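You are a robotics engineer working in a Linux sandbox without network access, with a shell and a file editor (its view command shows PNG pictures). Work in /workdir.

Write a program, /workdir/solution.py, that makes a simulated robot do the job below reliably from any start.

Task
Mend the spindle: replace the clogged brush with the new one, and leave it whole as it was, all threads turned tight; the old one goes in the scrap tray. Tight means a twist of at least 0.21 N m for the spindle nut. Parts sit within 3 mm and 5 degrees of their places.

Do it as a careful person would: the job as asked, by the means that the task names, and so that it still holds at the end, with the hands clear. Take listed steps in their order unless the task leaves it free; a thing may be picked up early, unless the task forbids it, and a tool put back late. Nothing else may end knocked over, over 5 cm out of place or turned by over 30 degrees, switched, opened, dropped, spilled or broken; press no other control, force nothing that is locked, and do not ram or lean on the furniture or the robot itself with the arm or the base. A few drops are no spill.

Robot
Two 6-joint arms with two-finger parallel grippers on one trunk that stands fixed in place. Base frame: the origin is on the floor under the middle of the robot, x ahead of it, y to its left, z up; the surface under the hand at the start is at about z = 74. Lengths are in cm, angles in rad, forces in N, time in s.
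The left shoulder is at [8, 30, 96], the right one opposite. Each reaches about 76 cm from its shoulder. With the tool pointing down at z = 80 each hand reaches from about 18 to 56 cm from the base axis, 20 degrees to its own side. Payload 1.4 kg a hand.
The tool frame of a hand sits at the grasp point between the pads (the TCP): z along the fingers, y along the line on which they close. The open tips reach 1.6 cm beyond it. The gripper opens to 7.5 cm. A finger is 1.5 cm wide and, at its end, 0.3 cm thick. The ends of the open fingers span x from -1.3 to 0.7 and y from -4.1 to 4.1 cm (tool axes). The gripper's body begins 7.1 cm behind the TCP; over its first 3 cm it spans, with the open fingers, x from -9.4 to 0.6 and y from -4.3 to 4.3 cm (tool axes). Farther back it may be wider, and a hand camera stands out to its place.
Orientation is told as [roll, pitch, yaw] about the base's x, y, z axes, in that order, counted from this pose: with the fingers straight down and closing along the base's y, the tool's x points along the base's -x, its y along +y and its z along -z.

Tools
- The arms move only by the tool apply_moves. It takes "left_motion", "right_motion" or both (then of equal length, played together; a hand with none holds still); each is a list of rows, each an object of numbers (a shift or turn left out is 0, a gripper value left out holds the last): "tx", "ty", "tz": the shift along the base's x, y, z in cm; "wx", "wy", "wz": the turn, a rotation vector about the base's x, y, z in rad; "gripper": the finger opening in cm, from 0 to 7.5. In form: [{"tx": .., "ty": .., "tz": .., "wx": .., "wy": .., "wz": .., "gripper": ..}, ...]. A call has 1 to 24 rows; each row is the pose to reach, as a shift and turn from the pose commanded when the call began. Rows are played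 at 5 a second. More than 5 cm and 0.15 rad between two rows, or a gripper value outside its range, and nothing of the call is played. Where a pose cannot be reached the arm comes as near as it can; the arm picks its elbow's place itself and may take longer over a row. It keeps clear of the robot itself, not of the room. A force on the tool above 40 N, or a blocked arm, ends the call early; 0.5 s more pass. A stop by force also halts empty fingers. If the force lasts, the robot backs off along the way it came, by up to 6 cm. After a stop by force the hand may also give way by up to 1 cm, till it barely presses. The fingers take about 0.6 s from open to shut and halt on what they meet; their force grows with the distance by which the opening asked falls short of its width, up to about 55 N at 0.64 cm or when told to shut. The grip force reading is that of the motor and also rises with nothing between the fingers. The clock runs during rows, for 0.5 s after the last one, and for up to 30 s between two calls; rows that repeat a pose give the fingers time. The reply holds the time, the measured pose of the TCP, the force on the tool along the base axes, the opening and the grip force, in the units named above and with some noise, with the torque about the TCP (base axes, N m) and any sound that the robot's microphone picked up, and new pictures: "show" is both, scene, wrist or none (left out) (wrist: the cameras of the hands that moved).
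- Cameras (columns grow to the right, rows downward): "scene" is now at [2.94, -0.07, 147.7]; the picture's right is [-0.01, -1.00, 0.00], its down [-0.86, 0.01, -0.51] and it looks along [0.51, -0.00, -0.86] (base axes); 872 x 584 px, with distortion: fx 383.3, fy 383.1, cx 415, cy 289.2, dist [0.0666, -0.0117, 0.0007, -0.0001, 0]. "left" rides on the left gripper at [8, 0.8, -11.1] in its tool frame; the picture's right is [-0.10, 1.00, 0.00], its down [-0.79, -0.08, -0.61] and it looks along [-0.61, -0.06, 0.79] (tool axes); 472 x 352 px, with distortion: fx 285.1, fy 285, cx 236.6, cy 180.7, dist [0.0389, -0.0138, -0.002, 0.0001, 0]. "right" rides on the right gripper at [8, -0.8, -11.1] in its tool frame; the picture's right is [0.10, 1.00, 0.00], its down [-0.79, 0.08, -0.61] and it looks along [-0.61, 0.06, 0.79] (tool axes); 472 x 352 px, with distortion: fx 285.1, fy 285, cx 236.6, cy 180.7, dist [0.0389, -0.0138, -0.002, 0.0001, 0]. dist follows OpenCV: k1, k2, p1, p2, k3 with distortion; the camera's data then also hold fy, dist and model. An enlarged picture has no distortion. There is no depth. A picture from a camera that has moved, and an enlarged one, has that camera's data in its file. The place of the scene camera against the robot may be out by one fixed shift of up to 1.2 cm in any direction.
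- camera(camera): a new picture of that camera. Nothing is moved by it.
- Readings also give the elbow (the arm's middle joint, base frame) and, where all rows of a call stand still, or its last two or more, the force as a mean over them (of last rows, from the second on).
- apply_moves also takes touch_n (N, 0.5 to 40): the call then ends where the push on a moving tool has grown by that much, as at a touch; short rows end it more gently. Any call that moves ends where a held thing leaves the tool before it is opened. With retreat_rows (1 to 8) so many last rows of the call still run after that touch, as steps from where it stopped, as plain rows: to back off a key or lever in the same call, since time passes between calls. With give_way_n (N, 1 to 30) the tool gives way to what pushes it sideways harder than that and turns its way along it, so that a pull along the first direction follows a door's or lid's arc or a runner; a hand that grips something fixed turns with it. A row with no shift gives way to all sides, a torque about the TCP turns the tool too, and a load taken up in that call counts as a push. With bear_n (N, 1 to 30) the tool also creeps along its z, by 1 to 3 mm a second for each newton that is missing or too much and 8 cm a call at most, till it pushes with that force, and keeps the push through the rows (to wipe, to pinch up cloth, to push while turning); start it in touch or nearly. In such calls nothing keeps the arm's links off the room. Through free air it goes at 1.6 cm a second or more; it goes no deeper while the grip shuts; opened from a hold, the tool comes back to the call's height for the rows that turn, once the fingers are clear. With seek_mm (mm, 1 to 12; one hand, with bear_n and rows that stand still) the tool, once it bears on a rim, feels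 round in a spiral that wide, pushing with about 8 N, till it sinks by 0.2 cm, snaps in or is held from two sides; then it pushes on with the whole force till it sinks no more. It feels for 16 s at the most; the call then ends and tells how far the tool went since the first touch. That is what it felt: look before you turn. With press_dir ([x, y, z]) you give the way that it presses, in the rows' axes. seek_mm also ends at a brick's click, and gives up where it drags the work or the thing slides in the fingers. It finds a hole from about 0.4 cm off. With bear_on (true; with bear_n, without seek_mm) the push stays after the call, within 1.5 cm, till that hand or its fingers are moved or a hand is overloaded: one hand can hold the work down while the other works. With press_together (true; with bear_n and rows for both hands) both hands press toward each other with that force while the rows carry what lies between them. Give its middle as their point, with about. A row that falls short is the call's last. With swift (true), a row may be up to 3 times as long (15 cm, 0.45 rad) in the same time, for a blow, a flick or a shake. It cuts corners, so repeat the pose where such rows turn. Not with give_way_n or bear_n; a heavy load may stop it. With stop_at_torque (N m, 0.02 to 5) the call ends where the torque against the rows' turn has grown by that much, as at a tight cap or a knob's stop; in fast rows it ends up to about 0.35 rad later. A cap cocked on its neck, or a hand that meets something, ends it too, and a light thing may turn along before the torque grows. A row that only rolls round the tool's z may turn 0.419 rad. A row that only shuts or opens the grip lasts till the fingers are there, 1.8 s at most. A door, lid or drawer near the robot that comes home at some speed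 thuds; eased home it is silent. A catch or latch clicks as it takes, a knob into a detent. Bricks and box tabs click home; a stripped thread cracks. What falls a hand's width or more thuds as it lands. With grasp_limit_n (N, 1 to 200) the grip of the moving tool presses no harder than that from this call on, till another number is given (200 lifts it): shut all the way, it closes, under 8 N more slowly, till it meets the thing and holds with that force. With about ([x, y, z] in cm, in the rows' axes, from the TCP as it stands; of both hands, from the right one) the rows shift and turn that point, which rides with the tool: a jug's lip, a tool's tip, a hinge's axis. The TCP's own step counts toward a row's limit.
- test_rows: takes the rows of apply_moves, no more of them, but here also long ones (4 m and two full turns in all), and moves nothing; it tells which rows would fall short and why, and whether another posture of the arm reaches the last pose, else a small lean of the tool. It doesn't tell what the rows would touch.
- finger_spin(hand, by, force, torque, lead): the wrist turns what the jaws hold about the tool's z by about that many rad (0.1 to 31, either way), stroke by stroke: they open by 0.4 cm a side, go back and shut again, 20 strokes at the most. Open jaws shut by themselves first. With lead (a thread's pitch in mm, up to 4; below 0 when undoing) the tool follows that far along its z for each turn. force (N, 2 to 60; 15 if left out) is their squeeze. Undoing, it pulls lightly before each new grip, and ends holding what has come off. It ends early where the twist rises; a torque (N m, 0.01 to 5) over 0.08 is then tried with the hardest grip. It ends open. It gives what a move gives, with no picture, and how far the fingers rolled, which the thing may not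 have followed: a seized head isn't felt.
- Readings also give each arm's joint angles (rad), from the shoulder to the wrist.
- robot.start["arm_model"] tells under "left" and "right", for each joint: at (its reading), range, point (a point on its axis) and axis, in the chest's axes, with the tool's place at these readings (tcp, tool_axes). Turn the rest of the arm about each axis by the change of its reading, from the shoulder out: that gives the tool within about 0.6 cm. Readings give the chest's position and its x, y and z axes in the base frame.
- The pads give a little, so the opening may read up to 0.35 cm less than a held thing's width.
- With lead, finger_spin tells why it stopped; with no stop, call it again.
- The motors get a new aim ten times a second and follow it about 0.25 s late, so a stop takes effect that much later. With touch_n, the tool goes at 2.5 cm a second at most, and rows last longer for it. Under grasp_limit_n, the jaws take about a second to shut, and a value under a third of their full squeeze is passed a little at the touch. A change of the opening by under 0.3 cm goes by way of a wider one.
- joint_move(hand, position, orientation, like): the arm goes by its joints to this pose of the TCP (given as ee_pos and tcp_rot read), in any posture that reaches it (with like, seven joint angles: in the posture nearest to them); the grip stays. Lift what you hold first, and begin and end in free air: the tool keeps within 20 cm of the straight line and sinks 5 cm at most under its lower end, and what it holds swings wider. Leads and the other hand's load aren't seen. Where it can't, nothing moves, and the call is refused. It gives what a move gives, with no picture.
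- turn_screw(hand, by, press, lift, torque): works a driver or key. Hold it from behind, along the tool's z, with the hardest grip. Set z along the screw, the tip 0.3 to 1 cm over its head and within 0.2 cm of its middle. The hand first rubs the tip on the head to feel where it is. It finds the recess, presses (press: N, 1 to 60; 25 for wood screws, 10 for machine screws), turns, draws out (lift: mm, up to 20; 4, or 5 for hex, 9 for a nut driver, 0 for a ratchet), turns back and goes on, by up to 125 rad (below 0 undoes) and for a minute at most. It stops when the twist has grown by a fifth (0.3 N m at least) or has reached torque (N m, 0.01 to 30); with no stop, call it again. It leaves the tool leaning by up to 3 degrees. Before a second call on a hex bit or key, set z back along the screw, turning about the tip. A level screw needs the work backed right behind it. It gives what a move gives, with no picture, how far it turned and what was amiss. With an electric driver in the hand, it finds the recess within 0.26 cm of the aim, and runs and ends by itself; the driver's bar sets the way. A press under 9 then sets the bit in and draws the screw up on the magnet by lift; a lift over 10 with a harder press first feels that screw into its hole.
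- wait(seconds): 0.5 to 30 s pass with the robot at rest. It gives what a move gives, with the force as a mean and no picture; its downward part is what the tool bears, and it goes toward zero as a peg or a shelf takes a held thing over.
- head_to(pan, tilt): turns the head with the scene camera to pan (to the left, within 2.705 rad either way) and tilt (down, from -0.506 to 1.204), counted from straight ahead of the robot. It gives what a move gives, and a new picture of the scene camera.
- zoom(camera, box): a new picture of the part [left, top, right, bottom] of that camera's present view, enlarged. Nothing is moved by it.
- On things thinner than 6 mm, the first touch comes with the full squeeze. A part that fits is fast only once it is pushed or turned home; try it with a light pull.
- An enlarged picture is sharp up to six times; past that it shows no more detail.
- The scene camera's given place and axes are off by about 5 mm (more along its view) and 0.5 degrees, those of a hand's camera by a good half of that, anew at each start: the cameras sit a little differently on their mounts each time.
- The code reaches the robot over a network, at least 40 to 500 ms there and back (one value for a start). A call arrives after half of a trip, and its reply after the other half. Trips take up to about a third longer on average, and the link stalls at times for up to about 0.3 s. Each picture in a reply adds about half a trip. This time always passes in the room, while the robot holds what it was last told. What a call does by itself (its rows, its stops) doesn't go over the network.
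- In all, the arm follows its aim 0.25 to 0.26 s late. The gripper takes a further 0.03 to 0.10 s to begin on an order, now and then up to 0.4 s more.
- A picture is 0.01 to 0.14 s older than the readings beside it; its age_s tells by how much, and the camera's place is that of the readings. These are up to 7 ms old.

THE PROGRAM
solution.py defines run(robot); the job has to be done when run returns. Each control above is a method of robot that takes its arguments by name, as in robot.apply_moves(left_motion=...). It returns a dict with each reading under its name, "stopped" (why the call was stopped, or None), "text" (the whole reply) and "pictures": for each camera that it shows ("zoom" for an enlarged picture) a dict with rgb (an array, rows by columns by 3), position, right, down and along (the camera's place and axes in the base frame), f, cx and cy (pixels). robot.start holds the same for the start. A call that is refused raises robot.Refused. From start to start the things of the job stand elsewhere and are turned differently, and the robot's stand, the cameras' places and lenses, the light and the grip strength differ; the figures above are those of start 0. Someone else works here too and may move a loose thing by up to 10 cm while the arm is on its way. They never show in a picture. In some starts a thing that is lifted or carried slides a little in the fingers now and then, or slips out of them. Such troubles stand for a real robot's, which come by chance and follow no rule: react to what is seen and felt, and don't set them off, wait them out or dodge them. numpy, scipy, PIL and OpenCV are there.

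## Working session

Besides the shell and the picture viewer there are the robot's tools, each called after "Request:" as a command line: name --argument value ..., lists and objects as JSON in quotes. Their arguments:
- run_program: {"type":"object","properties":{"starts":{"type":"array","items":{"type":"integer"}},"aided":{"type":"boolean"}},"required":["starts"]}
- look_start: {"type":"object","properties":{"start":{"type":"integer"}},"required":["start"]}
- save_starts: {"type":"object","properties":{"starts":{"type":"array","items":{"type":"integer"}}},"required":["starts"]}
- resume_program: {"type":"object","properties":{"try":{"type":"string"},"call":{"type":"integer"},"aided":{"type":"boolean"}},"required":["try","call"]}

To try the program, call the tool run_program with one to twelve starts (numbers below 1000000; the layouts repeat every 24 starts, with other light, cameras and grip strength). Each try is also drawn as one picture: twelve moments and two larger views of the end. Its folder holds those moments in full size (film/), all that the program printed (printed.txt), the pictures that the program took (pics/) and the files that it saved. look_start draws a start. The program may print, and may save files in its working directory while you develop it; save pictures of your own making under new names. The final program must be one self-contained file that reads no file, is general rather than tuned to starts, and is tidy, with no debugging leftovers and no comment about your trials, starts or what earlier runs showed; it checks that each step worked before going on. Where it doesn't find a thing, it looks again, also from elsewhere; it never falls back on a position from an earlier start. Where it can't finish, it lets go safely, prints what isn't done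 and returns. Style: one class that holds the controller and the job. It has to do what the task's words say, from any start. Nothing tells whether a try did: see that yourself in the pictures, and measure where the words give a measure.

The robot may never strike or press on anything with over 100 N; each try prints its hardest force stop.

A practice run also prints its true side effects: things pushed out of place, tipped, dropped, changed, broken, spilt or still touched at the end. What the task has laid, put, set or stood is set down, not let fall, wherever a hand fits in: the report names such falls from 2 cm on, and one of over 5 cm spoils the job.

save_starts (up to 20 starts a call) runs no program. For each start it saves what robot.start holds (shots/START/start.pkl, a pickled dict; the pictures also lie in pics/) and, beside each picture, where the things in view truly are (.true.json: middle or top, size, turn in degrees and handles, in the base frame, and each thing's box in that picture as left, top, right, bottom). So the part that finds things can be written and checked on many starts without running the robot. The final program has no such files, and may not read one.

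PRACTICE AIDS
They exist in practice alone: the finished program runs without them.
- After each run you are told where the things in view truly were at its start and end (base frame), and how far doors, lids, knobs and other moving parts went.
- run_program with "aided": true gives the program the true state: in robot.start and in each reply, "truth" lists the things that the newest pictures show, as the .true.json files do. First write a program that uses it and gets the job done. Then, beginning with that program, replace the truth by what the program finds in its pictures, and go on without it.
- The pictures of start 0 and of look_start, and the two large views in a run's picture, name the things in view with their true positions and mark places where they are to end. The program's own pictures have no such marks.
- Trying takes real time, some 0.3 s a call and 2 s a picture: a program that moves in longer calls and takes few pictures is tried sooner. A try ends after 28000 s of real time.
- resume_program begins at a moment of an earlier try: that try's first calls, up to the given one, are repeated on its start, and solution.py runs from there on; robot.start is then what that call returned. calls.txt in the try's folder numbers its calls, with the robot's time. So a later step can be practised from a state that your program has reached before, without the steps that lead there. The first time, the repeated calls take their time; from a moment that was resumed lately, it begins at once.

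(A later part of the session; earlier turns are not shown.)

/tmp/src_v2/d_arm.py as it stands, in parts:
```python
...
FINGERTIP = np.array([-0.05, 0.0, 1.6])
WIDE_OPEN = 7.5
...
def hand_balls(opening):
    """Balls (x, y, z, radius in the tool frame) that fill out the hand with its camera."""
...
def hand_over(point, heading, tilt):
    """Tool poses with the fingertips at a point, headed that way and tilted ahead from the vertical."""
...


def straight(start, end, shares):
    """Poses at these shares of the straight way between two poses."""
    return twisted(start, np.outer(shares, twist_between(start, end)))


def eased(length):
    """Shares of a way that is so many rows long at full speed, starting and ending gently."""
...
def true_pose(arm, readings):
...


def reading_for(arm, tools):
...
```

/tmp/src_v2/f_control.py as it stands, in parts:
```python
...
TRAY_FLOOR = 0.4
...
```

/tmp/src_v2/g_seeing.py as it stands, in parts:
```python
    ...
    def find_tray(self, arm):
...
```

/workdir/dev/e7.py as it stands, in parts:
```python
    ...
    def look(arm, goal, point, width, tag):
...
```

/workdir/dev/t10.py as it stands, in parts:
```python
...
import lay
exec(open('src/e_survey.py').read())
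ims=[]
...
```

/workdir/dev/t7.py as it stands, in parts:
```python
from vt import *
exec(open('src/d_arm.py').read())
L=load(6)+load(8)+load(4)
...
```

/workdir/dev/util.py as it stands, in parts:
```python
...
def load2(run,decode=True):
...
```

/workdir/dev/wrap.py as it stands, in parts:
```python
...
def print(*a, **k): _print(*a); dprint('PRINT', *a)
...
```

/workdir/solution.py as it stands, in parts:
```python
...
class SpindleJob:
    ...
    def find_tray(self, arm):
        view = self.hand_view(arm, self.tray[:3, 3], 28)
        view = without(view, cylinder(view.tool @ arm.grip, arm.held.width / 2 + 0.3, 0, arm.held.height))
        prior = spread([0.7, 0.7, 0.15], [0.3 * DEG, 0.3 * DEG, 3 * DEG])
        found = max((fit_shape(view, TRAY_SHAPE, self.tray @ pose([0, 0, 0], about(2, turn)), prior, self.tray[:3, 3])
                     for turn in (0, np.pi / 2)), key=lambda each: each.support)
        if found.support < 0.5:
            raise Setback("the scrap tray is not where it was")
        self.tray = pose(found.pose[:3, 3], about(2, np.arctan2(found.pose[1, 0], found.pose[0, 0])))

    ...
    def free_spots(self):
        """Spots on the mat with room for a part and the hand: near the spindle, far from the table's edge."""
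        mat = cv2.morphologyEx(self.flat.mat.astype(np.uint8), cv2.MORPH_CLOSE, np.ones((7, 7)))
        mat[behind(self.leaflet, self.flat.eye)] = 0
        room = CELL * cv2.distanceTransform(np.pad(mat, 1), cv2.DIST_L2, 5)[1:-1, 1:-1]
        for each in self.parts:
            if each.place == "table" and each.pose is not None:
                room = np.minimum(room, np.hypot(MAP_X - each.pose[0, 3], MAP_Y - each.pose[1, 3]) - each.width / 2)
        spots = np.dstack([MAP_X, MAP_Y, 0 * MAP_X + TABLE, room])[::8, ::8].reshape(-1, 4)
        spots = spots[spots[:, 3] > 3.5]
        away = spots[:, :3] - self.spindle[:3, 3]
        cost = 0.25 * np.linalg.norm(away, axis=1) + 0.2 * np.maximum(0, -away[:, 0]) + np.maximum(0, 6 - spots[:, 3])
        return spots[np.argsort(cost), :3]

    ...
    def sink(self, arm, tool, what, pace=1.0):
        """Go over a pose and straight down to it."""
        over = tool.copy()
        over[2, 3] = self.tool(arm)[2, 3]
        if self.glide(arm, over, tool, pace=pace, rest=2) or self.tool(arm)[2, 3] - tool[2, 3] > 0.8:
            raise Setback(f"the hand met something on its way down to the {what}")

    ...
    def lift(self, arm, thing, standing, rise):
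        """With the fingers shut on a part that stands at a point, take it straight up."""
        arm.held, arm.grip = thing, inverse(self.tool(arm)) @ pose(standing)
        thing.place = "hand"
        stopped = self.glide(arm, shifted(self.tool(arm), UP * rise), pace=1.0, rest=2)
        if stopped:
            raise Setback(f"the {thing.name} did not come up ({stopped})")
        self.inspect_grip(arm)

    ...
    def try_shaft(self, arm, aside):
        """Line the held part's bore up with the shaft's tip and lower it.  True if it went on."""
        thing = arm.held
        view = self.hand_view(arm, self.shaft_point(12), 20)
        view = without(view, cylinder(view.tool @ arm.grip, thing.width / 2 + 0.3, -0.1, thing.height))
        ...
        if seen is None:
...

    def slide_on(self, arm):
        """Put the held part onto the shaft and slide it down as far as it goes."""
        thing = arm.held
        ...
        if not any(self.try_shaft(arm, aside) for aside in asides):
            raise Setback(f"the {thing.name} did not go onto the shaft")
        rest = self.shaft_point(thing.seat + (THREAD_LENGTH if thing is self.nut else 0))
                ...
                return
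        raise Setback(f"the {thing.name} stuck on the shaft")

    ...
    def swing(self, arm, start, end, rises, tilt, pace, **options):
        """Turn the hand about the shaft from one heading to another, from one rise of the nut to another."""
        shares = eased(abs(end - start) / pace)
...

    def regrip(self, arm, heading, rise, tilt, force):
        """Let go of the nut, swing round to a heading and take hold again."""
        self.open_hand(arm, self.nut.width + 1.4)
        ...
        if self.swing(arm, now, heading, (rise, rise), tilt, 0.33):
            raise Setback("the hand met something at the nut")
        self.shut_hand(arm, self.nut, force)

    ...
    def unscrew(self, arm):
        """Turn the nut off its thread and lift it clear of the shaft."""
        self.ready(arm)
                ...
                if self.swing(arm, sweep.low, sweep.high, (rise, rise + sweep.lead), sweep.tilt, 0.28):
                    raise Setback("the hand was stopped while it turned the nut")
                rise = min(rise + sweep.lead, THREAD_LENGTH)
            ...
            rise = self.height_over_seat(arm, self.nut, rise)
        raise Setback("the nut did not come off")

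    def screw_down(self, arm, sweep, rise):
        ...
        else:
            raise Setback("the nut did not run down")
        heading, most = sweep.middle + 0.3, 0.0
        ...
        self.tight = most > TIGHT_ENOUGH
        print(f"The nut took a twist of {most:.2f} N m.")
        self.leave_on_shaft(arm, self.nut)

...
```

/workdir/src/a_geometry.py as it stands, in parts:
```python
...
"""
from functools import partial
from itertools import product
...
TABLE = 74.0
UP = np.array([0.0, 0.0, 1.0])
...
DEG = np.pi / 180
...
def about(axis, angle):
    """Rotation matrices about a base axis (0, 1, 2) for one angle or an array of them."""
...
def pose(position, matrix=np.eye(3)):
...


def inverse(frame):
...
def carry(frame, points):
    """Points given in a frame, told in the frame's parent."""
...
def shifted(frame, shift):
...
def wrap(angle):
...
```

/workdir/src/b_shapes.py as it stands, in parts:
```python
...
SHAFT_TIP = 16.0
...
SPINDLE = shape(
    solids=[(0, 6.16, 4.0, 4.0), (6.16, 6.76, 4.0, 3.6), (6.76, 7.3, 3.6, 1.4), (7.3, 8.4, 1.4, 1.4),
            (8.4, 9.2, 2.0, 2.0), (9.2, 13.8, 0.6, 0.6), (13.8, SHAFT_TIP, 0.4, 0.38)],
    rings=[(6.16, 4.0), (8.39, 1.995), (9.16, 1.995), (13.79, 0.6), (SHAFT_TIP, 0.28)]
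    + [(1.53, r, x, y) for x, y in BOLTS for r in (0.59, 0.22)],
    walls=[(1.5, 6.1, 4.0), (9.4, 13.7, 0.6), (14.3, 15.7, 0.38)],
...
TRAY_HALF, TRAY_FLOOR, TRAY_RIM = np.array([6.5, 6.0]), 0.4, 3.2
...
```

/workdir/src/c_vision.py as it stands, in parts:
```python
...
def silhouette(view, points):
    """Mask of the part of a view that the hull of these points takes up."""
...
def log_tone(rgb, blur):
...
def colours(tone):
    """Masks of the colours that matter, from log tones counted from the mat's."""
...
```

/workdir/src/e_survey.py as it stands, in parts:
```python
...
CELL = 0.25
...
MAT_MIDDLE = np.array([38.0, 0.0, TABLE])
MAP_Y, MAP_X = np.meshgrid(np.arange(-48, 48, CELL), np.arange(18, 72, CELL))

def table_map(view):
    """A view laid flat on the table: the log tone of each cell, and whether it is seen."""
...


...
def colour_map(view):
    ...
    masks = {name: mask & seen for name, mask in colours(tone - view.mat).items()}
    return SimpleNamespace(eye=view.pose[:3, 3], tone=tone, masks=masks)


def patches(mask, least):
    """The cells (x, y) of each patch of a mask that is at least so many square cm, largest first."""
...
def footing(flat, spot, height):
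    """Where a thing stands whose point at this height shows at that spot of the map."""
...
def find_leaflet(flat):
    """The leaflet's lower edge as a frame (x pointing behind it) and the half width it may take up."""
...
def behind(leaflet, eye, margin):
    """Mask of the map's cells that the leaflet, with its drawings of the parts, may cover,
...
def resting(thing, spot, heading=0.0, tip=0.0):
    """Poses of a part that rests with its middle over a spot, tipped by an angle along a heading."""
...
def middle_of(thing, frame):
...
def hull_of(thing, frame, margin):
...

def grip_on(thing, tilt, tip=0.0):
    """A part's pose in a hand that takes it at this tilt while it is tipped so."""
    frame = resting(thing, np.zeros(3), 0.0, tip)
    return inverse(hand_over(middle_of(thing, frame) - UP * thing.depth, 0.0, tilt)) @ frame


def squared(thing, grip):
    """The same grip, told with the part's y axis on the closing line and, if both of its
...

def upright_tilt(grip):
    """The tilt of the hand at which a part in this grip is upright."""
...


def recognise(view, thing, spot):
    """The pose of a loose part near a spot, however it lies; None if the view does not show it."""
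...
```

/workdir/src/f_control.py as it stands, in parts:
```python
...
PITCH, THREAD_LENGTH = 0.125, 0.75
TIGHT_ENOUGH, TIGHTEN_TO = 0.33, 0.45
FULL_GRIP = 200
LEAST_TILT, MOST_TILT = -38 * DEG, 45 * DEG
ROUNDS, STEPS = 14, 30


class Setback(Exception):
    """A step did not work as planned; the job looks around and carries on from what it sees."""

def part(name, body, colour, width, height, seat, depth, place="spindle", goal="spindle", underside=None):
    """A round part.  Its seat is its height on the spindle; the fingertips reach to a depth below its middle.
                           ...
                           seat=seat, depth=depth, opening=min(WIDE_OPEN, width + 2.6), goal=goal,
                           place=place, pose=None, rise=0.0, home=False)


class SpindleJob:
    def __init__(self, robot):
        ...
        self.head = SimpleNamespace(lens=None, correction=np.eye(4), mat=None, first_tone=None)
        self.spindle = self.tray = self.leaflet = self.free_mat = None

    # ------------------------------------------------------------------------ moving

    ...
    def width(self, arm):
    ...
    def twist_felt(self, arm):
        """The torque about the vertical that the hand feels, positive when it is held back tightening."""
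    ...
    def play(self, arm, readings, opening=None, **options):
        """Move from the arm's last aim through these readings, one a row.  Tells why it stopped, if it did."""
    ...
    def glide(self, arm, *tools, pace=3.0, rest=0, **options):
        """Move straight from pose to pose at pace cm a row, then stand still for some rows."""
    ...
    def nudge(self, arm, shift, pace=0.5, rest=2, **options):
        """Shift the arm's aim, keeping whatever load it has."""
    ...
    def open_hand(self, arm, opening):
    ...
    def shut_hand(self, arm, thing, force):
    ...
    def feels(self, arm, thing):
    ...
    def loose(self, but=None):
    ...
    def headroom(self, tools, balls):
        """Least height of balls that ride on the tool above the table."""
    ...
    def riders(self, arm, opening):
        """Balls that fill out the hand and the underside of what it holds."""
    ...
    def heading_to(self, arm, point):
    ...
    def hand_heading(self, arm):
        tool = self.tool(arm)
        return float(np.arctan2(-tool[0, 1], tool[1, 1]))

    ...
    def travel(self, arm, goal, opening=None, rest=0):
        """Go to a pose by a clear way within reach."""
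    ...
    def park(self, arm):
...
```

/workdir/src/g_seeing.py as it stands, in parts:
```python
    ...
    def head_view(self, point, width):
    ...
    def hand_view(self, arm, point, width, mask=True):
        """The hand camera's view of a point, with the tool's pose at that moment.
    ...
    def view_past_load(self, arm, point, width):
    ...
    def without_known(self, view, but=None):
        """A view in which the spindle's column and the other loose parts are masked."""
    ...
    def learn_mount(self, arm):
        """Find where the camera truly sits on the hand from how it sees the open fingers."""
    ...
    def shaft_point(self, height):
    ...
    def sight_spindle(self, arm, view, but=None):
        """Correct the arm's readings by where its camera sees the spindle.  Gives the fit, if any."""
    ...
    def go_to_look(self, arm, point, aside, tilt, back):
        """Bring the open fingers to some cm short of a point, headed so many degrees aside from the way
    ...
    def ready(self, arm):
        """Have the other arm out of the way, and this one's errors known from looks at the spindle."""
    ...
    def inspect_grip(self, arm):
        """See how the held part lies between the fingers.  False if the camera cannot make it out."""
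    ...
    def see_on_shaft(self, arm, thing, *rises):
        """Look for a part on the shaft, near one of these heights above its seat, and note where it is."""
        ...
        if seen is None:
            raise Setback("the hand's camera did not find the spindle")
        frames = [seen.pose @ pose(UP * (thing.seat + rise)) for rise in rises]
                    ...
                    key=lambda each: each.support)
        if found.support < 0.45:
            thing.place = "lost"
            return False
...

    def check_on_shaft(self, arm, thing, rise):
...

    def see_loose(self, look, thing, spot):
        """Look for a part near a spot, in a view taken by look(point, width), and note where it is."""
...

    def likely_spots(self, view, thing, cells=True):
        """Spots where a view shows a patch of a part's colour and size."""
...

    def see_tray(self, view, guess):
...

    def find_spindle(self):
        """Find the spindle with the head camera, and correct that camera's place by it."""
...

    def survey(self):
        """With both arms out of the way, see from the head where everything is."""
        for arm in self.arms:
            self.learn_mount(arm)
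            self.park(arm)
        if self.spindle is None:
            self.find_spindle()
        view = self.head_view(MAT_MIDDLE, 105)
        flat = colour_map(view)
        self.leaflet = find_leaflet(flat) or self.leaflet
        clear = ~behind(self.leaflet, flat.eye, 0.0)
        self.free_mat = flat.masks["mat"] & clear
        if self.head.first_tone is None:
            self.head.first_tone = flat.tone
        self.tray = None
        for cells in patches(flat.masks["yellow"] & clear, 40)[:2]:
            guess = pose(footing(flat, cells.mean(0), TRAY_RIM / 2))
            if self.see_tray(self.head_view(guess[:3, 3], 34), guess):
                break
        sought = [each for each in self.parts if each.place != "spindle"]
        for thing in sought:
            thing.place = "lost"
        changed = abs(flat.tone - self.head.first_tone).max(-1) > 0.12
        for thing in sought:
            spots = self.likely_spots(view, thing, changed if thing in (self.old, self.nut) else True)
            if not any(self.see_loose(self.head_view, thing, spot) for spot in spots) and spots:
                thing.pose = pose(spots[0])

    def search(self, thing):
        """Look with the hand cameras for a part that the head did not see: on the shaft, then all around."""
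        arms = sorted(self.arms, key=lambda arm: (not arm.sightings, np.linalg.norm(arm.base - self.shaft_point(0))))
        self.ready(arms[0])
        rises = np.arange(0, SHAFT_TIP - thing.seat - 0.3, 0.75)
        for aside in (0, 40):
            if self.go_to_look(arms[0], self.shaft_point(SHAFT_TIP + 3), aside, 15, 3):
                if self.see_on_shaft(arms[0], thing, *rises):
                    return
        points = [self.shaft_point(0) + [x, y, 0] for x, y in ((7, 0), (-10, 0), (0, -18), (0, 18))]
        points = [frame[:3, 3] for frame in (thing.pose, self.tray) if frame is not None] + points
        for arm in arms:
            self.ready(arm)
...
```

```bash
cd /workdir && cp -r src /tmp/src_v3_pre && cat > src/h_steps.py <<'EOF'

    # ------------------------------------------------------------------------ planning

    def site(self, thing, place, frame=None):
        """A part's pose at a place, and how far it has to rise from there to be clear."""
        if place == "spindle":
            level = thing.seat + thing.rise
            return SimpleNamespace(place=place, pose=pose(self.shaft_point(level)), rise=SHAFT_TIP + 1.1 - level)
        return SimpleNamespace(place=place, pose=pose(self.ground(self.tray[:3, 3])) if frame is None else frame,
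                               rise=4.8)

    def site_of(self, thing):
        return self.site(thing, thing.place, thing.pose)

    def strain(self, arm, thing, site, tools, opening):
        """Cost of tool poses, one for each of ASIDES, to which the open hand comes down around a part."""
        column = np.array([shifted(tools, UP * share * site.rise) for share in (0, 0.5, 1)])
        balls = hand_balls(opening)
        slack, gaps = self.slack(arm, column).min(0), self.gaps(column, balls, thing).min(0)
        cost = ASIDES ** 2 + 2 * (np.maximum(0, 1.6 - gaps) ** 2).sum(-1) + 15 * np.maximum(0, 0.15 - slack)
        scraping = self.headroom(tools, balls[balls[:, 2] < -3]) < 0.3
        return np.where((slack < 0.02) | (gaps.min(-1) < 0) | scraping, np.inf, cost)

    def holds(self, thing, site, usual=False):
        """The ways in which a hand can take a part at a site, cheapest first.
        Unless only the usual ones are asked for, it may tilt far, open less and reach less deep."""
        middle, axis = middle_of(thing, site.pose), site.pose[:3, 2]
        shallow = thing.depth - min(0.8, thing.height / 2) * abs(axis[2])
        styles = [(thing.opening, thing.depth, 0), (thing.width + 1.2, thing.depth, 4), (thing.width + 1.2, shallow, 10)]
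        usual = usual or site.place == "spindle"
        found = []
        for arm, tilt, (opening, depth, extra) in product(self.arms, USUAL_TILTS if usual else ALL_TILTS,
                                                          styles[:1] if usual else styles):
            headings = self.heading_to(arm, middle) + ASIDES
            along, across, up = (axis @ about(2, headings)).T
            upright = tilt - np.arctan2(-along, up)
            upright = wrap(upright) if thing.underside else wrap(2 * upright) / 2
            tools = hand_over(middle - UP * depth, headings, tilt)
            cost = self.strain(arm, thing, site, tools, opening) + extra + (across / 0.12) ** 2 + (not arm.sightings)
            cost += tilt_cost(tilt, np.clip(upright, LEAST_TILT, MOST_TILT) - upright)
            cost[abs(across) > 0.45] = np.inf
            if cost.min() < np.inf:
                tool = tools[cost.argmin()]
                found.append(SimpleNamespace(cost=cost.min(), arm=arm, tool=tool, opening=opening,
                                             grip=centred(thing, inverse(tool) @ site.pose)))
        return sorted(found, key=lambda hold: hold.cost)

    def stance(self, arm, thing, grip, site):
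        """The best tool pose in which a hand with this grip has a part at a site, as upright as can be."""
        upright, spot = upright_tilt(grip), site.pose[:3, 3]
        limits = [(LEAST_TILT, MOST_TILT), (-25 * DEG, 35 * DEG)]
        tilts, extra = {float(np.clip(upright, *each)) for each in limits}, 0.0
        if site.place == "spindle":
            tilts = [upright] if -5 * DEG < upright < 34 * DEG else []
            extra = 2 * max(0.0, abs(upright / DEG - 18) - 8)
        best = SimpleNamespace(cost=np.inf)
        for tilt in tilts:
            tools = resting(thing, spot, self.heading_to(arm, spot) + ASIDES, tilt - upright) @ inverse(grip)
            cost = self.strain(arm, thing, site, tools, thing.opening) + tilt_cost(tilt, tilt - upright) + extra
            if cost.min() < best.cost:
                best = SimpleNamespace(cost=cost.min(), tool=tools[cost.argmin()], tip=tilt - upright)
        return best

    def plan(self, thing, holds, site):
        """Which of these holds serves best to bring a part to a site.  The cost is infinite if none does."""
        best = SimpleNamespace(cost=np.inf, site=site)
        for hold in holds:
            if hold.cost < best.cost:
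                cost = hold.cost + self.stance(hold.arm, thing, hold.grip, site).cost
                best = SimpleNamespace(cost=cost, site=site, hold=hold) if cost < best.cost else best
        return best

    def free_spots(self):
        """Spots on the mat with room for a part and the hand: near the spindle, far from the table's edge."""
        mat = cv2.morphologyEx(self.free_mat.astype(np.uint8), cv2.MORPH_CLOSE, np.ones((7, 7)))
        room = CELL * cv2.distanceTransform(np.pad(mat, 1), cv2.DIST_L2, 5)[1:-1, 1:-1]
        for each in self.loose():
            room = np.minimum(room, distance_from(middle_of(each, each.pose)) - each.width / 2)
        spots = np.dstack([MAP_X, MAP_Y, 0 * MAP_X + TABLE, room])[::8, ::8].reshape(-1, 4)
        spots = spots[spots[:, 3] > 3.5]
        away = spots[:, :3] - self.spindle[:3, 3]
        cost = 0.25 * np.linalg.norm(away, axis=1) + 0.2 * np.maximum(0, -away[:, 0]) + np.maximum(0, 6 - spots[:, 3])
        return spots[np.argsort(cost), :3]

    def way_station(self, thing, holds):
        """A plan that takes a part to a free spot; if it can be, to one from which it can go on to its goal."""
        holds = [hold for arm in self.arms for hold in [each for each in holds if each.arm is arm][:4]]
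        plans, good = [], 0
        for rank, spot in enumerate(self.free_spots()):
            plan = self.plan(thing, holds, self.site(thing, "table", pose(spot)))
            if plan.cost < np.inf:
                onward = self.plan(thing, self.holds(thing, plan.site, usual=True), self.site(thing, thing.goal)).cost
                plan.cost += min(onward, 60) + 0.15 * rank
                plans.append(plan)
                good += onward < np.inf
            if good == 10 or len(plans) == 150:
                break
        return min(plans, key=lambda plan: plan.cost, default=SimpleNamespace(cost=np.inf))

    # ------------------------------------------------------------------------ handling

    def sink(self, arm, tool, what):
        """Go over a pose and straight down to it."""
        over = tool.copy()
        over[2, 3] = self.tool(arm)[2, 3]
        if self.glide(arm, over, tool, pace=1.0, rest=2) or self.tool(arm)[2, 3] - tool[2, 3] > 0.8:
            raise Setback(f"the hand met something on its way down to the {what}")

    def lift(self, arm, thing, frame, rise):
        """With the fingers shut on a part that has this pose, take it straight up."""
        arm.held, arm.grip = thing, centred(thing, inverse(self.tool(arm)) @ frame)
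        thing.place, thing.rise = "hand", 0.0
        stopped = self.glide(arm, shifted(self.tool(arm), UP * rise), pace=1.0, rest=2)
        if stopped:
            raise Setback(f"the {thing.name} did not come up ({stopped})")
        self.inspect_grip(arm)

    def take(self, thing, hold):
        """Look at a part from close by and pick it up.  False if it turns out to lie otherwise than planned."""
        arm, planned = hold.arm, self.site_of(thing)
        self.ready(arm)
        self.travel(arm, shifted(hold.tool, UP * planned.rise), hold.opening, rest=2)
        if thing.place == "spindle":
            self.check_on_shaft(arm, thing, thing.rise)
        else:
            self.check_loose(arm, thing, middle_of(thing, thing.pose))
        site = self.site_of(thing)
        shift = middle_of(thing, site.pose) - middle_of(thing, planned.pose)
        alike = site.pose[:3, 2] @ planned.pose[:3, 2]
        if np.linalg.norm(shift) > 1.2 or (alike if thing.underside else abs(alike)) < np.cos(20 * DEG):
            return False
        self.sink(arm, shifted(hold.tool, shift), thing.name)
        self.shut_hand(arm, thing, FULL_GRIP)
        self.lift(arm, thing, site.pose, site.rise + 0.3)
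        return True

    def hover(self, arm, site):
        """Carry the held part to above a site, and give the stance that the hand is to take there."""
        stance = self.stance(arm, arm.held, arm.grip, site)
        if stance.cost == np.inf:
            raise Setback(f"the hand cannot bring the {arm.held.name} to the {site.place}")
        self.travel(arm, shifted(stance.tool, UP * site.rise), rest=2)
        return stance

    def held_pose(self, arm):
        return self.tool(arm) @ arm.grip

    def placing(self, arm, spot, tip=0.0):
        """The tool pose, headed as now, that has the held part rest on a spot."""
        return resting(arm.held, spot, self.hand_heading(arm), tip) @ inverse(arm.grip)

    def let_go(self, arm, opening, rise):
        """Open the fingers and rise.  Only a look tells where the part is then."""
        thing = arm.held
        thing.place, thing.pose = "lost", self.held_pose(arm)
        self.open_hand(arm, opening)
        if rise:
            self.glide(arm, shifted(self.tool(arm), UP * rise), pace=1.5, rest=2)

    def set_down(self, arm, site, tip, leeway):
        """From above a site, stand the held part there, let go and see that it stands."""
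        thing, spot = arm.held, site.pose[:3, 3]
        self.inspect_grip(arm)
        tool = self.placing(arm, spot, tip)
        self.sink(arm, shifted(tool, UP * 0.7), site.place)
        self.glide(arm, shifted(tool, UP * -0.35), pace=0.4, rest=2)
        self.let_go(arm, thing.width + leeway, site.rise)
        self.check_loose(arm, thing, spot)

    def put_aside(self, arm):
        """Stand the held part on a free spot of the mat."""
        thing = arm.held
        for _ in range(3):
            plan = self.way_station(thing, [SimpleNamespace(cost=0.0, arm=arm, grip=arm.grip)])
            if plan.cost == np.inf:
                break
            spot = plan.site.pose[:3, 3]
            stance = self.hover(arm, plan.site)
            if self.mat_is_bare(arm, spot):
                return self.set_down(arm, plan.site, stance.tip, 1.6)
            self.free_mat &= distance_from(spot) > 4
        raise Setback(f"there is no free spot within reach for the {thing.name}")

    def put_in_tray(self, arm):
        """Look at the tray from a little short of it, then stand the held part in its middle."""
        site = self.site(arm.held, "tray")
        stance = self.stance(arm, arm.held, arm.grip, site)
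        for back in (7, 5, 3, 0) if stance.cost < np.inf else ():
            lookout = shifted(stance.tool, about(2, heading_of(stance.tool)) @ [-back, 0, site.rise + 2])
            if self.slack(arm, lookout) > 0.03 and self.gaps(lookout, self.riders(arm, None)).min() > 1.5:
                self.travel(arm, lookout, rest=2)
                break
        self.inspect_grip(arm)
        looks = partial(self.view_past_load, arm), self.head_view
        if not any(self.see_tray(look(self.tray[:3, 3], 34), self.tray) for look in looks):
            raise Setback("the scrap tray is not where it was")
        site = self.site(arm.held, "tray")
        self.set_down(arm, site, self.hover(arm, site).tip, 1.0)

    def try_shaft(self, arm, aside):
        """Line the held part's bore up with the shaft's tip and lower it.  True if it went on."""
        if not self.inspect_grip(arm):
            raise Setback(f"the {arm.held.name} does not lie in the fingers as it should")
        seen = self.sight_spindle(arm, self.view_past_load(arm, self.shaft_point(12), 20))
        if seen is None:
            raise Setback("the hand's camera did not find the spindle")
        tip = carry(seen.now, [0, 0, SHAFT_TIP])
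        target = tip + about(2, self.hand_heading(arm)) @ aside
        self.glide(arm, self.placing(arm, target + UP * 0.55), pace=0.5, rest=2)
        for _ in range(4):
            miss = target - self.held_pose(arm)[:3, 3]
            if np.linalg.norm(miss[:2]) < 0.07:
                break
            self.nudge(arm, np.r_[0.8 * miss[:2], 0.3 * (miss[2] + 0.4)])
        self.nudge(arm, UP * (tip[2] - 1.0 - (true_pose(arm, arm.aim) @ arm.grip)[2, 3]), pace=0.3)
        self.inspect_grip(arm)
        if tip[2] - self.held_pose(arm)[2, 3] > 0.45:
            return True
        self.glide(arm, self.placing(arm, np.r_[self.held_pose(arm)[:2, 3], tip[2] + 1.3]), pace=0.6, rest=2)
        return False

    def slide_on(self, arm):
        """Put the held part onto the shaft and slide it down as far as it goes."""
        thing = arm.held
        self.hover(arm, self.site(thing, "spindle"))
        asides = [(0, 0, 0), (0, 0, 0), (-0.17, 0, 0), (0.17, 0, 0), (0, 0.17, 0), (0, -0.17, 0)]
        if not any(self.try_shaft(arm, aside) for aside in asides):
            raise Setback(f"the {thing.name} did not go onto the shaft")
        rest = self.shaft_point(thing.seat + (THREAD_LENGTH if thing is self.nut else 0))
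        for press in (0.35, 1.0):
            self.glide(arm, self.placing(arm, rest - UP * press), pace=0.6, rest=2)
            if self.held_pose(arm)[2, 3] - rest[2] < 0.45:
                return
        raise Setback(f"the {thing.name} stuck on the shaft")

    def mount(self, arm):
        """Put the held part on the spindle; the nut is run down and tightened too."""
        thing = arm.held
        self.slide_on(arm)
        self.let_go(arm, thing.opening, 0 if thing is self.nut else self.site(thing, "spindle").rise)
        self.check_on_shaft(arm, thing, THREAD_LENGTH if thing is self.nut else 0.0)
        if thing is self.nut:
            self.screw_down(arm, self.sweep([arm]))

    # ------------------------------------------------------------------------ the nut

    def nut_pose(self, rise, heading, tilt):
        level = self.nut.seat + self.nut.height / 2 - self.nut.depth
        return hand_over(self.shaft_point(level) + np.multiply.outer(rise, UP), heading, tilt)

    def sweep(self, arms):
        """The arm, tilt and range of headings with which the nut can be turned farthest."""
        aside, best = np.arange(-80, 81, 5) * DEG, None
        for arm, tilt in product(arms, USUAL_TILTS[:4]):
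            ahead = self.heading_to(arm, self.spindle[:3, 3])
            tools = np.array([self.nut_pose(rise, ahead + aside, tilt) for rise in (0.0, THREAD_LENGTH + 0.5)])
            gaps = self.gaps(tools, hand_balls(4.2), self.nut)[..., 1:]
            fine = ((self.slack(arm, tools) > 0.05) & (gaps.min(-1) > 1)).all(0)
            runs = np.split(np.arange(len(aside)), np.flatnonzero(~fine))
            run = max((each[fine[each]] for each in runs), key=len)
            merit = len(run) - 15 * tilt
            if len(run) > 6 and (best is None or merit > best.merit):
                low, high = ahead + aside[run[[0, -1]]]
                best = SimpleNamespace(merit=merit, arm=arm, tilt=tilt, low=low, high=high, middle=(low + high) / 2,
                                       lead=PITCH * (high - low) / (2 * np.pi))
        if best is None:
            raise Setback("the hand has no room to turn the nut")
        return best

    def swing(self, arm, start, end, rises, tilt, pace, **options):
        """Turn the hand about the shaft from one heading to another, from one rise of the nut to another."""
        shares = eased(abs(end - start) / pace)
        tools = self.nut_pose(rises[0] + shares * (rises[1] - rises[0]), start + shares * (end - start), tilt)
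        rows = list(reading_for(arm, tools))
        return self.play(arm, rows + rows[-1:], swift=pace > 0.14, **options)

    def regrip(self, arm, heading, rise, tilt, force):
        """Let go of the nut, swing round to a heading and take hold again."""
        self.open_hand(arm, self.nut.width + 1.4)
        now = heading + wrap(self.hand_heading(arm) - heading)
        if self.swing(arm, now, heading, (rise, rise), tilt, 0.33):
            raise Setback("the hand met something at the nut")
        self.shut_hand(arm, self.nut, force)

    def go_to_nut(self, arms):
        """Bring the open fingers of one of these arms around the nut on the shaft, and give its sweep."""
        self.ready(self.sweep(arms).arm)
        sweep, nut = self.sweep([arm for arm in arms if arm.sightings]), self.nut
        arm = sweep.arm
        self.ready(arm)
        self.travel(arm, self.nut_pose(2.6, sweep.middle, sweep.tilt), nut.opening, rest=2)
        self.check_on_shaft(arm, nut, nut.rise)
        self.sink(arm, self.nut_pose(nut.rise, sweep.middle, sweep.tilt), nut.name)
        return sweep

    def unscrew(self, arm):
        """Turn the nut off its thread and lift it clear of the shaft."""
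        sweep, nut = self.go_to_nut([arm]), self.nut
        self.tight = False
        for _ in range(6):
            for _ in range(max(1, int(np.ceil((THREAD_LENGTH + 0.02 - nut.rise) / sweep.lead)))):
                self.regrip(arm, sweep.low, nut.rise, sweep.tilt, FULL_GRIP if nut.rise < 0.08 else 30)
                if self.swing(arm, sweep.low, sweep.high, (nut.rise, nut.rise + sweep.lead), sweep.tilt, 0.28):
                    raise Setback("the hand was stopped while it turned the nut")
                nut.rise = min(nut.rise + sweep.lead, THREAD_LENGTH)
            self.regrip(arm, sweep.middle, nut.rise, sweep.tilt, FULL_GRIP)
            before = self.tool(arm)[2, 3]
            self.nudge(arm, UP * 0.9, pace=0.3)
            gain = self.tool(arm)[2, 3] - before
            if gain > 0.4:
                nut.rise += gain
                site = self.site_of(nut)
                return self.lift(arm, nut, site.pose, site.rise + 0.3)
            self.nudge(arm, UP * -0.9, pace=0.3)
            self.open_hand(arm, nut.opening)
            self.check_on_shaft(arm, nut, nut.rise)
        raise Setback("the nut did not come off")

    def run_down(self, arm, sweep):
        """With the open fingers around the nut, turn it down its thread.  True once it meets the flange."""
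        nut = self.nut
        for stroke in range(int(2.5 * THREAD_LENGTH / sweep.lead) + 4):
            self.regrip(arm, sweep.high, nut.rise, sweep.tilt, 30)
            low = nut.rise - (0.3 if nut.rise > THREAD_LENGTH - 0.15 else 0.0)
            stopped = self.swing(arm, sweep.high, sweep.low, (low, low - sweep.lead), sweep.tilt, 0.28,
                                 stop_at_torque=0.2)
            resisted = stopped or self.twist_felt(arm) > 0.22
            nut.rise = max(0.0, nut.rise - sweep.lead)
            if resisted or stroke % 4 == 3:
                self.open_hand(arm, nut.opening)
                self.check_on_shaft(arm, nut, nut.rise)
                if resisted and nut.rise < 0.1:
                    return True
        return False

    def screw_down(self, arm, sweep):
        """Run the nut down and tighten it.  If it does not run down, take it off for a new start."""
        nut = self.nut
        if not self.run_down(arm, sweep):
            self.open_hand(arm, nut.opening)
            self.back_off(arm)
            self.unscrew(arm)
            raise Setback("the nut did not run down")
        heading, most = sweep.middle + 0.3, 0.0
        self.regrip(arm, heading, 0.0, sweep.tilt, FULL_GRIP)
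        for _ in range(16):
            self.swing(arm, heading, heading - 0.05, (0, 0), sweep.tilt, 0.05)
            heading -= 0.05
            most = max(most, self.twist_felt(arm))
            if most > TIGHTEN_TO:
                break
        self.tight = most > TIGHT_ENOUGH
        print(f"The nut took a twist of {most:.2f} N m.")
        self.open_hand(arm, nut.opening)
        self.back_off(arm)
        self.check_on_shaft(arm, nut, 0.0)
        if not self.tight:
            raise Setback("the nut did not get tight")

    # ------------------------------------------------------------------------ the steps

    def move(self, thing, home):
        """Pick a part up and bring it to its goal, if it is to go home and one hand can do that; else to the mat."""
        holds = self.holds(thing, self.site_of(thing))
        plan = self.plan(thing, holds if home else [], self.site(thing, thing.goal))
        if plan.cost > 20:
            by_the_mat = self.way_station(thing, holds)
            plan = by_the_mat if by_the_mat.cost + 8 < plan.cost else plan
        if plan.cost == np.inf:
            raise Setback(f"no hand can get at the {thing.name}")
        arm = plan.hold.arm
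        if thing is self.nut and thing.place == "spindle":
            self.unscrew(arm)
        elif not self.take(thing, plan.hold):
            return
        {"table": self.put_aside, "tray": self.put_in_tray, "spindle": self.mount}[plan.site.place](arm)

    def fasten(self):
        sweep = self.go_to_nut(self.arms)
        self.screw_down(sweep.arm, sweep)

    def next_step(self):
        """What has to be done next, going by where the parts are; None if the job is done."""
        stack = sorted((each for each in self.parts if each.place == "spindle"), key=lambda each: each.seat)
        wanted = [self.new, self.flange, self.nut]
        for found, due in zip(stack, wanted):
            if found is not due or (found.rise > 0.25 and found is not self.nut):
                return partial(self.move, stack[-1], stack[-1] is self.old)
        if self.old.place != "tray":
            return partial(self.move, self.old, True)
        if len(stack) < len(wanted):
            return partial(self.move, wanted[len(stack)], True)
        return None if self.tight else self.fasten

    def back_off(self, arm):
        """Rise straight up from the table, or from the shaft till the hand and its load are clear of it."""
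        tool = self.tool(arm)
        at_shaft = np.linalg.norm((carry(tool, FINGERTIP) - self.shaft_point(0))[:2]) < 3
        rise = (SHAFT_TIP + 1.2 if at_shaft else 4.8) - self.headroom(tool, self.riders(arm, None))
        if rise > 0.3:
            self.glide(arm, shifted(tool, UP * rise), pace=1.2, rest=2)

    def free_hands(self):
        """After a setback: get clear of the work, and stand what a hand still holds on the mat."""
        for arm in self.arms if self.spindle is not None else ():
            if arm.held and not self.feels(arm, arm.held):
                self.let_go(arm, arm.held.opening, 0)
            elif not arm.held and self.width(arm) < WIDE_OPEN - 1.5:
                self.open_hand(arm, self.width(arm) + 1.2)
            self.back_off(arm)
            if arm.held:
                self.inspect_grip(arm)
                self.put_aside(arm)

    def go_round(self):
        """See where everything is and carry on from there.  True if the look shows that the job is done."""
        self.free_hands()
        self.survey()
        if self.next_step() is None:
            return True
        for _ in range(STEPS):
            step = self.next_step()
            if step is None:
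                return False
            step()
        raise Setback("the parts do not stay where they are put")

    def withdraw(self):
        """Leave the hands empty and clear; a part with no better place is lowered till it touches."""
        with suppress(Setback, self.robot.Refused):
            self.free_hands()
        for arm in self.arms:
            with suppress(Setback, self.robot.Refused):
                if arm.held:
                    self.nudge(arm, UP * -self.headroom(self.tool(arm), self.riders(arm, None)), touch_n=12)
                    self.let_go(arm, arm.held.opening, 0)
                    self.back_off(arm)
                self.park(arm)

    def work(self):
        setbacks, done = [], False
        for _ in range(ROUNDS):
            try:
                done = self.go_round()
            except (Setback, self.robot.Refused) as setback:
                setbacks.append(str(setback))
                print(f"Setback: {setback}.")
            if done or (setbacks and setbacks.count(setbacks[-1]) >= RETRIES):
                break
        self.withdraw()
        if done:
            print("The spindle is whole with its new brush, and the clogged one is in the scrap tray.")
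            return
        missing = [f"the {each.name} is not seen at its place ({each.goal})"
                   for each in self.parts if each.place != each.goal]
        print("Not done: " + "; ".join(missing + ["the nut is not known to be tight"] * (not self.tight)) + ".")
EOF
cat > src/z_run.py <<'EOF'


def run(robot):
    SpindleJob(robot).work()
EOF
python - <<'EOF'
import re
def sub(path, old, new, count=1):
    s=open(path).read(); assert old in s,(path,old); open(path,'w').write(s.replace(old,new,count))
sub('src/a_geometry.py','from functools import partial','from contextlib import suppress\nfrom functools import partial')
sub('src/d_arm.py','''def straight(start''','''def heading_of(tool):
    return float(np.arctan2(-tool[0, 1], tool[1, 1]))


def straight(start''')
sub('src/f_control.py','''        tool = self.tool(arm)
        return float(np.arctan2(-tool[0, 1], tool[1, 1]))''','''        return heading_of(self.tool(arm))''')
sub('src/f_control.py','''LEAST_TILT, MOST_TILT = -38 * DEG, 45 * DEG
ROUNDS, STEPS = 14, 30
''','''LEAST_TILT, MOST_TILT = -38 * DEG, 45 * DEG
USUAL_TILTS = np.array([12, 16, 20, 25, 30, 35]) * DEG
ALL_TILTS = np.r_[LEAST_TILT, np.array([-30, -20, -10, 0, 6]) * DEG, USUAL_TILTS, 40 * DEG, MOST_TILT]
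ASIDES = np.arange(-90, 91, 10) * DEG
ROUNDS, STEPS, RETRIES = 16, 20, 4
''')
sub('src/f_control.py','''place=place, pose=None, rise=0.0, home=False)
''','''place=place, pose=None, rise=0.0)


def tilt_cost(tilt, tip):
    """Cost of an unusual tilt of the hand, and of a tip with which a part has to be put down."""
    return 3 * (np.hypot(1, (tilt / DEG - 12) / 16) - 1) + 0.3 * abs(tip) / DEG
''')
sub('src/f_control.py','''self.leaflet = self.free_mat = None
''','''self.leaflet = self.free_mat = None
        self.tight = False
''')
sub('src/e_survey.py','''def grip_on(thing, tilt, tip=0.0):
    """A part's pose in a hand that takes it at this tilt while it is tipped so."""
    frame = resting(thing, np.zeros(3), 0.0, tip)
    return inverse(hand_over(middle_of(thing, frame) - UP * thing.depth, 0.0, tilt)) @ frame


''','')
sub('src/e_survey.py','''def upright_tilt(grip):''','''def centred(thing, grip):
    """The grip in which a part ends when the pads close on it."""
    turn = about(1, np.arctan2(grip[0, 2], grip[2, 2]))
    return squared(thing, pose(middle_of(thing, grip) * [1, 0, 1], turn) @ pose(UP * -thing.height / 2))


def upright_tilt(grip):''')
sub('src/e_survey.py','''def table_map(view):''','''def distance_from(point):
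    """How far each cell of the map is from a point."""
    return np.hypot(MAP_X - point[0], MAP_Y - point[1])


def table_map(view):''')
sub('src/e_survey.py','tone=tone, masks=masks)','tone=tone, seen=seen, masks=masks)')
sub('src/e_survey.py','''def recognise(view, thing, spot):''','''def has_its_colour(view, thing, frame):
    """Whether a view shows red where a part is just if that is a red one; so the two brushes are told apart."""
    inside = silhouette(view, hull_of(thing, frame, 0.0)) & ~view.covered
    red = colours(log_tone(view.rgb, 1.5) - view.mat)["red"]
    return ((inside & red).sum() > 0.2 * inside.sum()) == (thing.colour == "red")


def recognise(view, thing, spot):''')
g='src/g_seeing.py'
sub(g,'''        if found.support < 0.45:
            thing.place = "lost"''','''        if found.support < 0.45 or not has_its_colour(view, thing, found.pose):
            thing.place = "lost"''')
s=open(g).read()
a=s.index('    def see_loose('); b=s.index('    def likely_spots(')
s=s[:a]+'''    def in_tray(self, points):
        return self.tray is not None and (abs(carry(inverse(self.tray), points)[..., :2]) < TRAY_HALF).all()

    def ground(self, point):
        """The spot under a point: on the spindle's plate, in the tray or on the table."""
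        on_plate = (abs(carry(inverse(self.spindle), point)[:2]) < SPINDLE.plate[:2]).all()
        return np.r_[point[:2], TABLE + (SPINDLE.plate[3] if on_plate else TRAY_FLOOR * self.in_tray(point))]

    def see_loose(self, look, thing, point):
        """Look for a part near a point, in a view taken by look(point, width), and note where it is."""
        spot = self.ground(point)
        view = self.without_known(look(spot + UP * thing.height / 2, thing.width + 9), but=thing)
        found = recognise(view, thing, spot)
        if found is None or not has_its_colour(view, thing, found):
            thing.place = "lost"
            return False
        thing.place, thing.pose = "tray" if self.in_tray(hull_of(thing, found, -0.6)) else "table", found
        thing.rise = 0.0
        return True

    def check_loose(self, arm, thing, point):
        if not self.see_loose(partial(self.hand_view, arm), thing, point):
            raise Setback(f"the {thing.name} is not where it was")

    def mat_is_bare(self, arm, spot):
        """Whether the hand's camera sees nothing but the mat where the held part is to go."""
        flat = colour_map(self.without_known(self.view_past_load(arm, spot, 24)))
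        other = flat.seen & ~flat.masks["mat"] & (distance_from(spot) < arm.held.width / 2 + 1.2)
        return not patches(other, 3)

'''+s[b:]
a=s.index('    def find_spindle(')
s=s[:a]+'''    def find_tray(self, look, view):
        """Look closer, by look(point, width), at the yellow patches of a view.  True if one is the tray."""
        flat = colour_map(view)
        found = patches(flat.masks["yellow"] & ~behind(self.leaflet, flat.eye, 0.0), 40)
        guesses = [footing(flat, cells.mean(0), TRAY_RIM / 2) for cells in found[:2]]
        return any(self.see_tray(look(guess, 34), pose(guess)) for guess in guesses)

'''+s[a:]
a=s.index('    def survey(')
s=s[:a]+'''    def survey(self):
        """Find everything: with the head while both arms are out of the way, then, if need be, with the hands."""
        for arm in self.arms:
            self.learn_mount(arm)
            self.park(arm)
        if self.spindle is None:
            self.find_spindle()
        view = self.head_view(MAT_MIDDLE, 105)
        flat = colour_map(view)
        self.leaflet = find_leaflet(flat) or self.leaflet
        self.free_mat = flat.masks["mat"] & ~behind(self.leaflet, flat.eye, 0.0)
        if self.head.first_tone is None:
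            self.head.first_tone = flat.tone
        changed = abs(flat.tone - self.head.first_tone).max(-1) > 0.12
        sought = [each for each in self.parts if each.place != "spindle"]
        for thing in sought:
            thing.place = "lost"
        self.tray = None
        self.find_tray(self.head_view, view)
        for thing in sought:
            spots = self.likely_spots(view, thing, changed if thing in (self.old, self.nut) else True)
            spots += [] if thing.pose is None else [middle_of(thing, thing.pose)]
            if not any(self.see_loose(self.head_view, thing, spot) for spot in spots) and spots:
                thing.pose = pose(spots[0])
        if self.tray is None and not any(self.find_tray(*each) for each in self.look_around()):
            raise Setback("the scrap tray is nowhere to be seen")
        for thing in sought:
            if thing.place == "lost" and not self.search(thing):
                raise Setback(f"the {thing.name} is nowhere to be seen")

    def nearest_arms(self):
        return sorted(self.arms, key=lambda arm: (not arm.sightings, np.linalg.norm(arm.base - self.shaft_point(0))))

    def look_around(self, *frames):
        """Take the hand cameras to these frames and around the spindle; gives each camera's look and a wide view."""
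        points = [frame[:3, 3] for frame in frames if frame is not None]
        points += [self.shaft_point(0) + [x, y, 0] for x, y in ((7, 0), (-10, 0), (0, -18), (0, 18))]
        for arm in self.nearest_arms():
            self.ready(arm)
            for point, aside in product(points, (0, -60, 60)):
                if self.go_to_look(arm, np.r_[point[:2], TABLE + 14], aside, 0, 5):
                    yield partial(self.hand_view, arm), self.hand_view(arm, point, 90)

    def search(self, thing):
        """Look with the hand cameras for a part that the head did not see: on the shaft, then all around."""
        if not any(each.place == "spindle" and each.seat >= thing.seat for each in self.parts):
            arm = self.nearest_arms()[0]
            self.ready(arm)
            rises = np.arange(0, SHAFT_TIP - thing.seat - 0.3, 0.75)
            for aside in (0, 40):
                if self.go_to_look(arm, self.shaft_point(SHAFT_TIP + 3), aside, 15, 3):
                    if self.see_on_shaft(arm, thing, *rises):
                        return True
        return any(self.see_loose(look, thing, spot) for look, view in self.look_around(thing.pose, self.tray)
                   for spot in self.likely_spots(view, thing))
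'''
open(g,'w').write(s)
EOF
cat src/[a-z]_*.py > /tmp/all.py; python -c "import ast;ast.parse(open('/tmp/all.py').read())"; awk 'length>120{print FILENAME": "FNR": "length}' src/*.py
```

```text
src/c_vision.py: 239: 126
src/h_steps.py: 29: 121
```

```bash
cd /workdir && python - <<'EOF'
import sys; sys.path.insert(0,'dev')
from util import *
for run in ('13:13','14:5','15:19'):
    D=load2(run,False); L=D['log']
    for i,e in enumerate(L):
        if e.get('stopped') and 'left the tool' in str(e['stopped']) or 'thud' in e.get('text','') and e['call']!='zoom':
            print(run,i,e['stopped'],[ (x['left_grip_width'],x['right_grip_width']) for x in L[i-1:i+3]])
    print(run,len(L),[(x['call'],x['stopped'],x['left_grip_width'],x['right_grip_width']) for x in L[-3:]])
EOF
```

```text
13:13 120 stopped in row 12 (right hand): the held thing left the tool; the commanded pose is now the measured one [(7.52, 2.71), (7.52, 0.0)]
13:13 121 [('apply_moves', None, 7.52, 2.71), ('zoom', None, 7.52, 2.71), ('apply_moves', 'stopped in row 12 (right hand): the held thing left the tool; the commanded pose is now the measured one', 7.52, 0.0)]
14:5 78 stopped in row 9 (left hand): the held thing left the tool; the commanded pose is now the measured one [(2.64, 7.49), (0.0, 7.49)]
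14:5 79 [('apply_moves', None, 2.64, 7.49), ('zoom', None, 2.64, 7.49), ('apply_moves', 'stopped in row 9 (left hand): the held thing left the tool; the commanded pose is now the measured one', 0.0, 7.49)]
15:19 112 [('zoom', None, 7.5, 7.51), ('zoom', None, 7.5, 7.51), ('zoom', None, 7.5, 7.51)]
```

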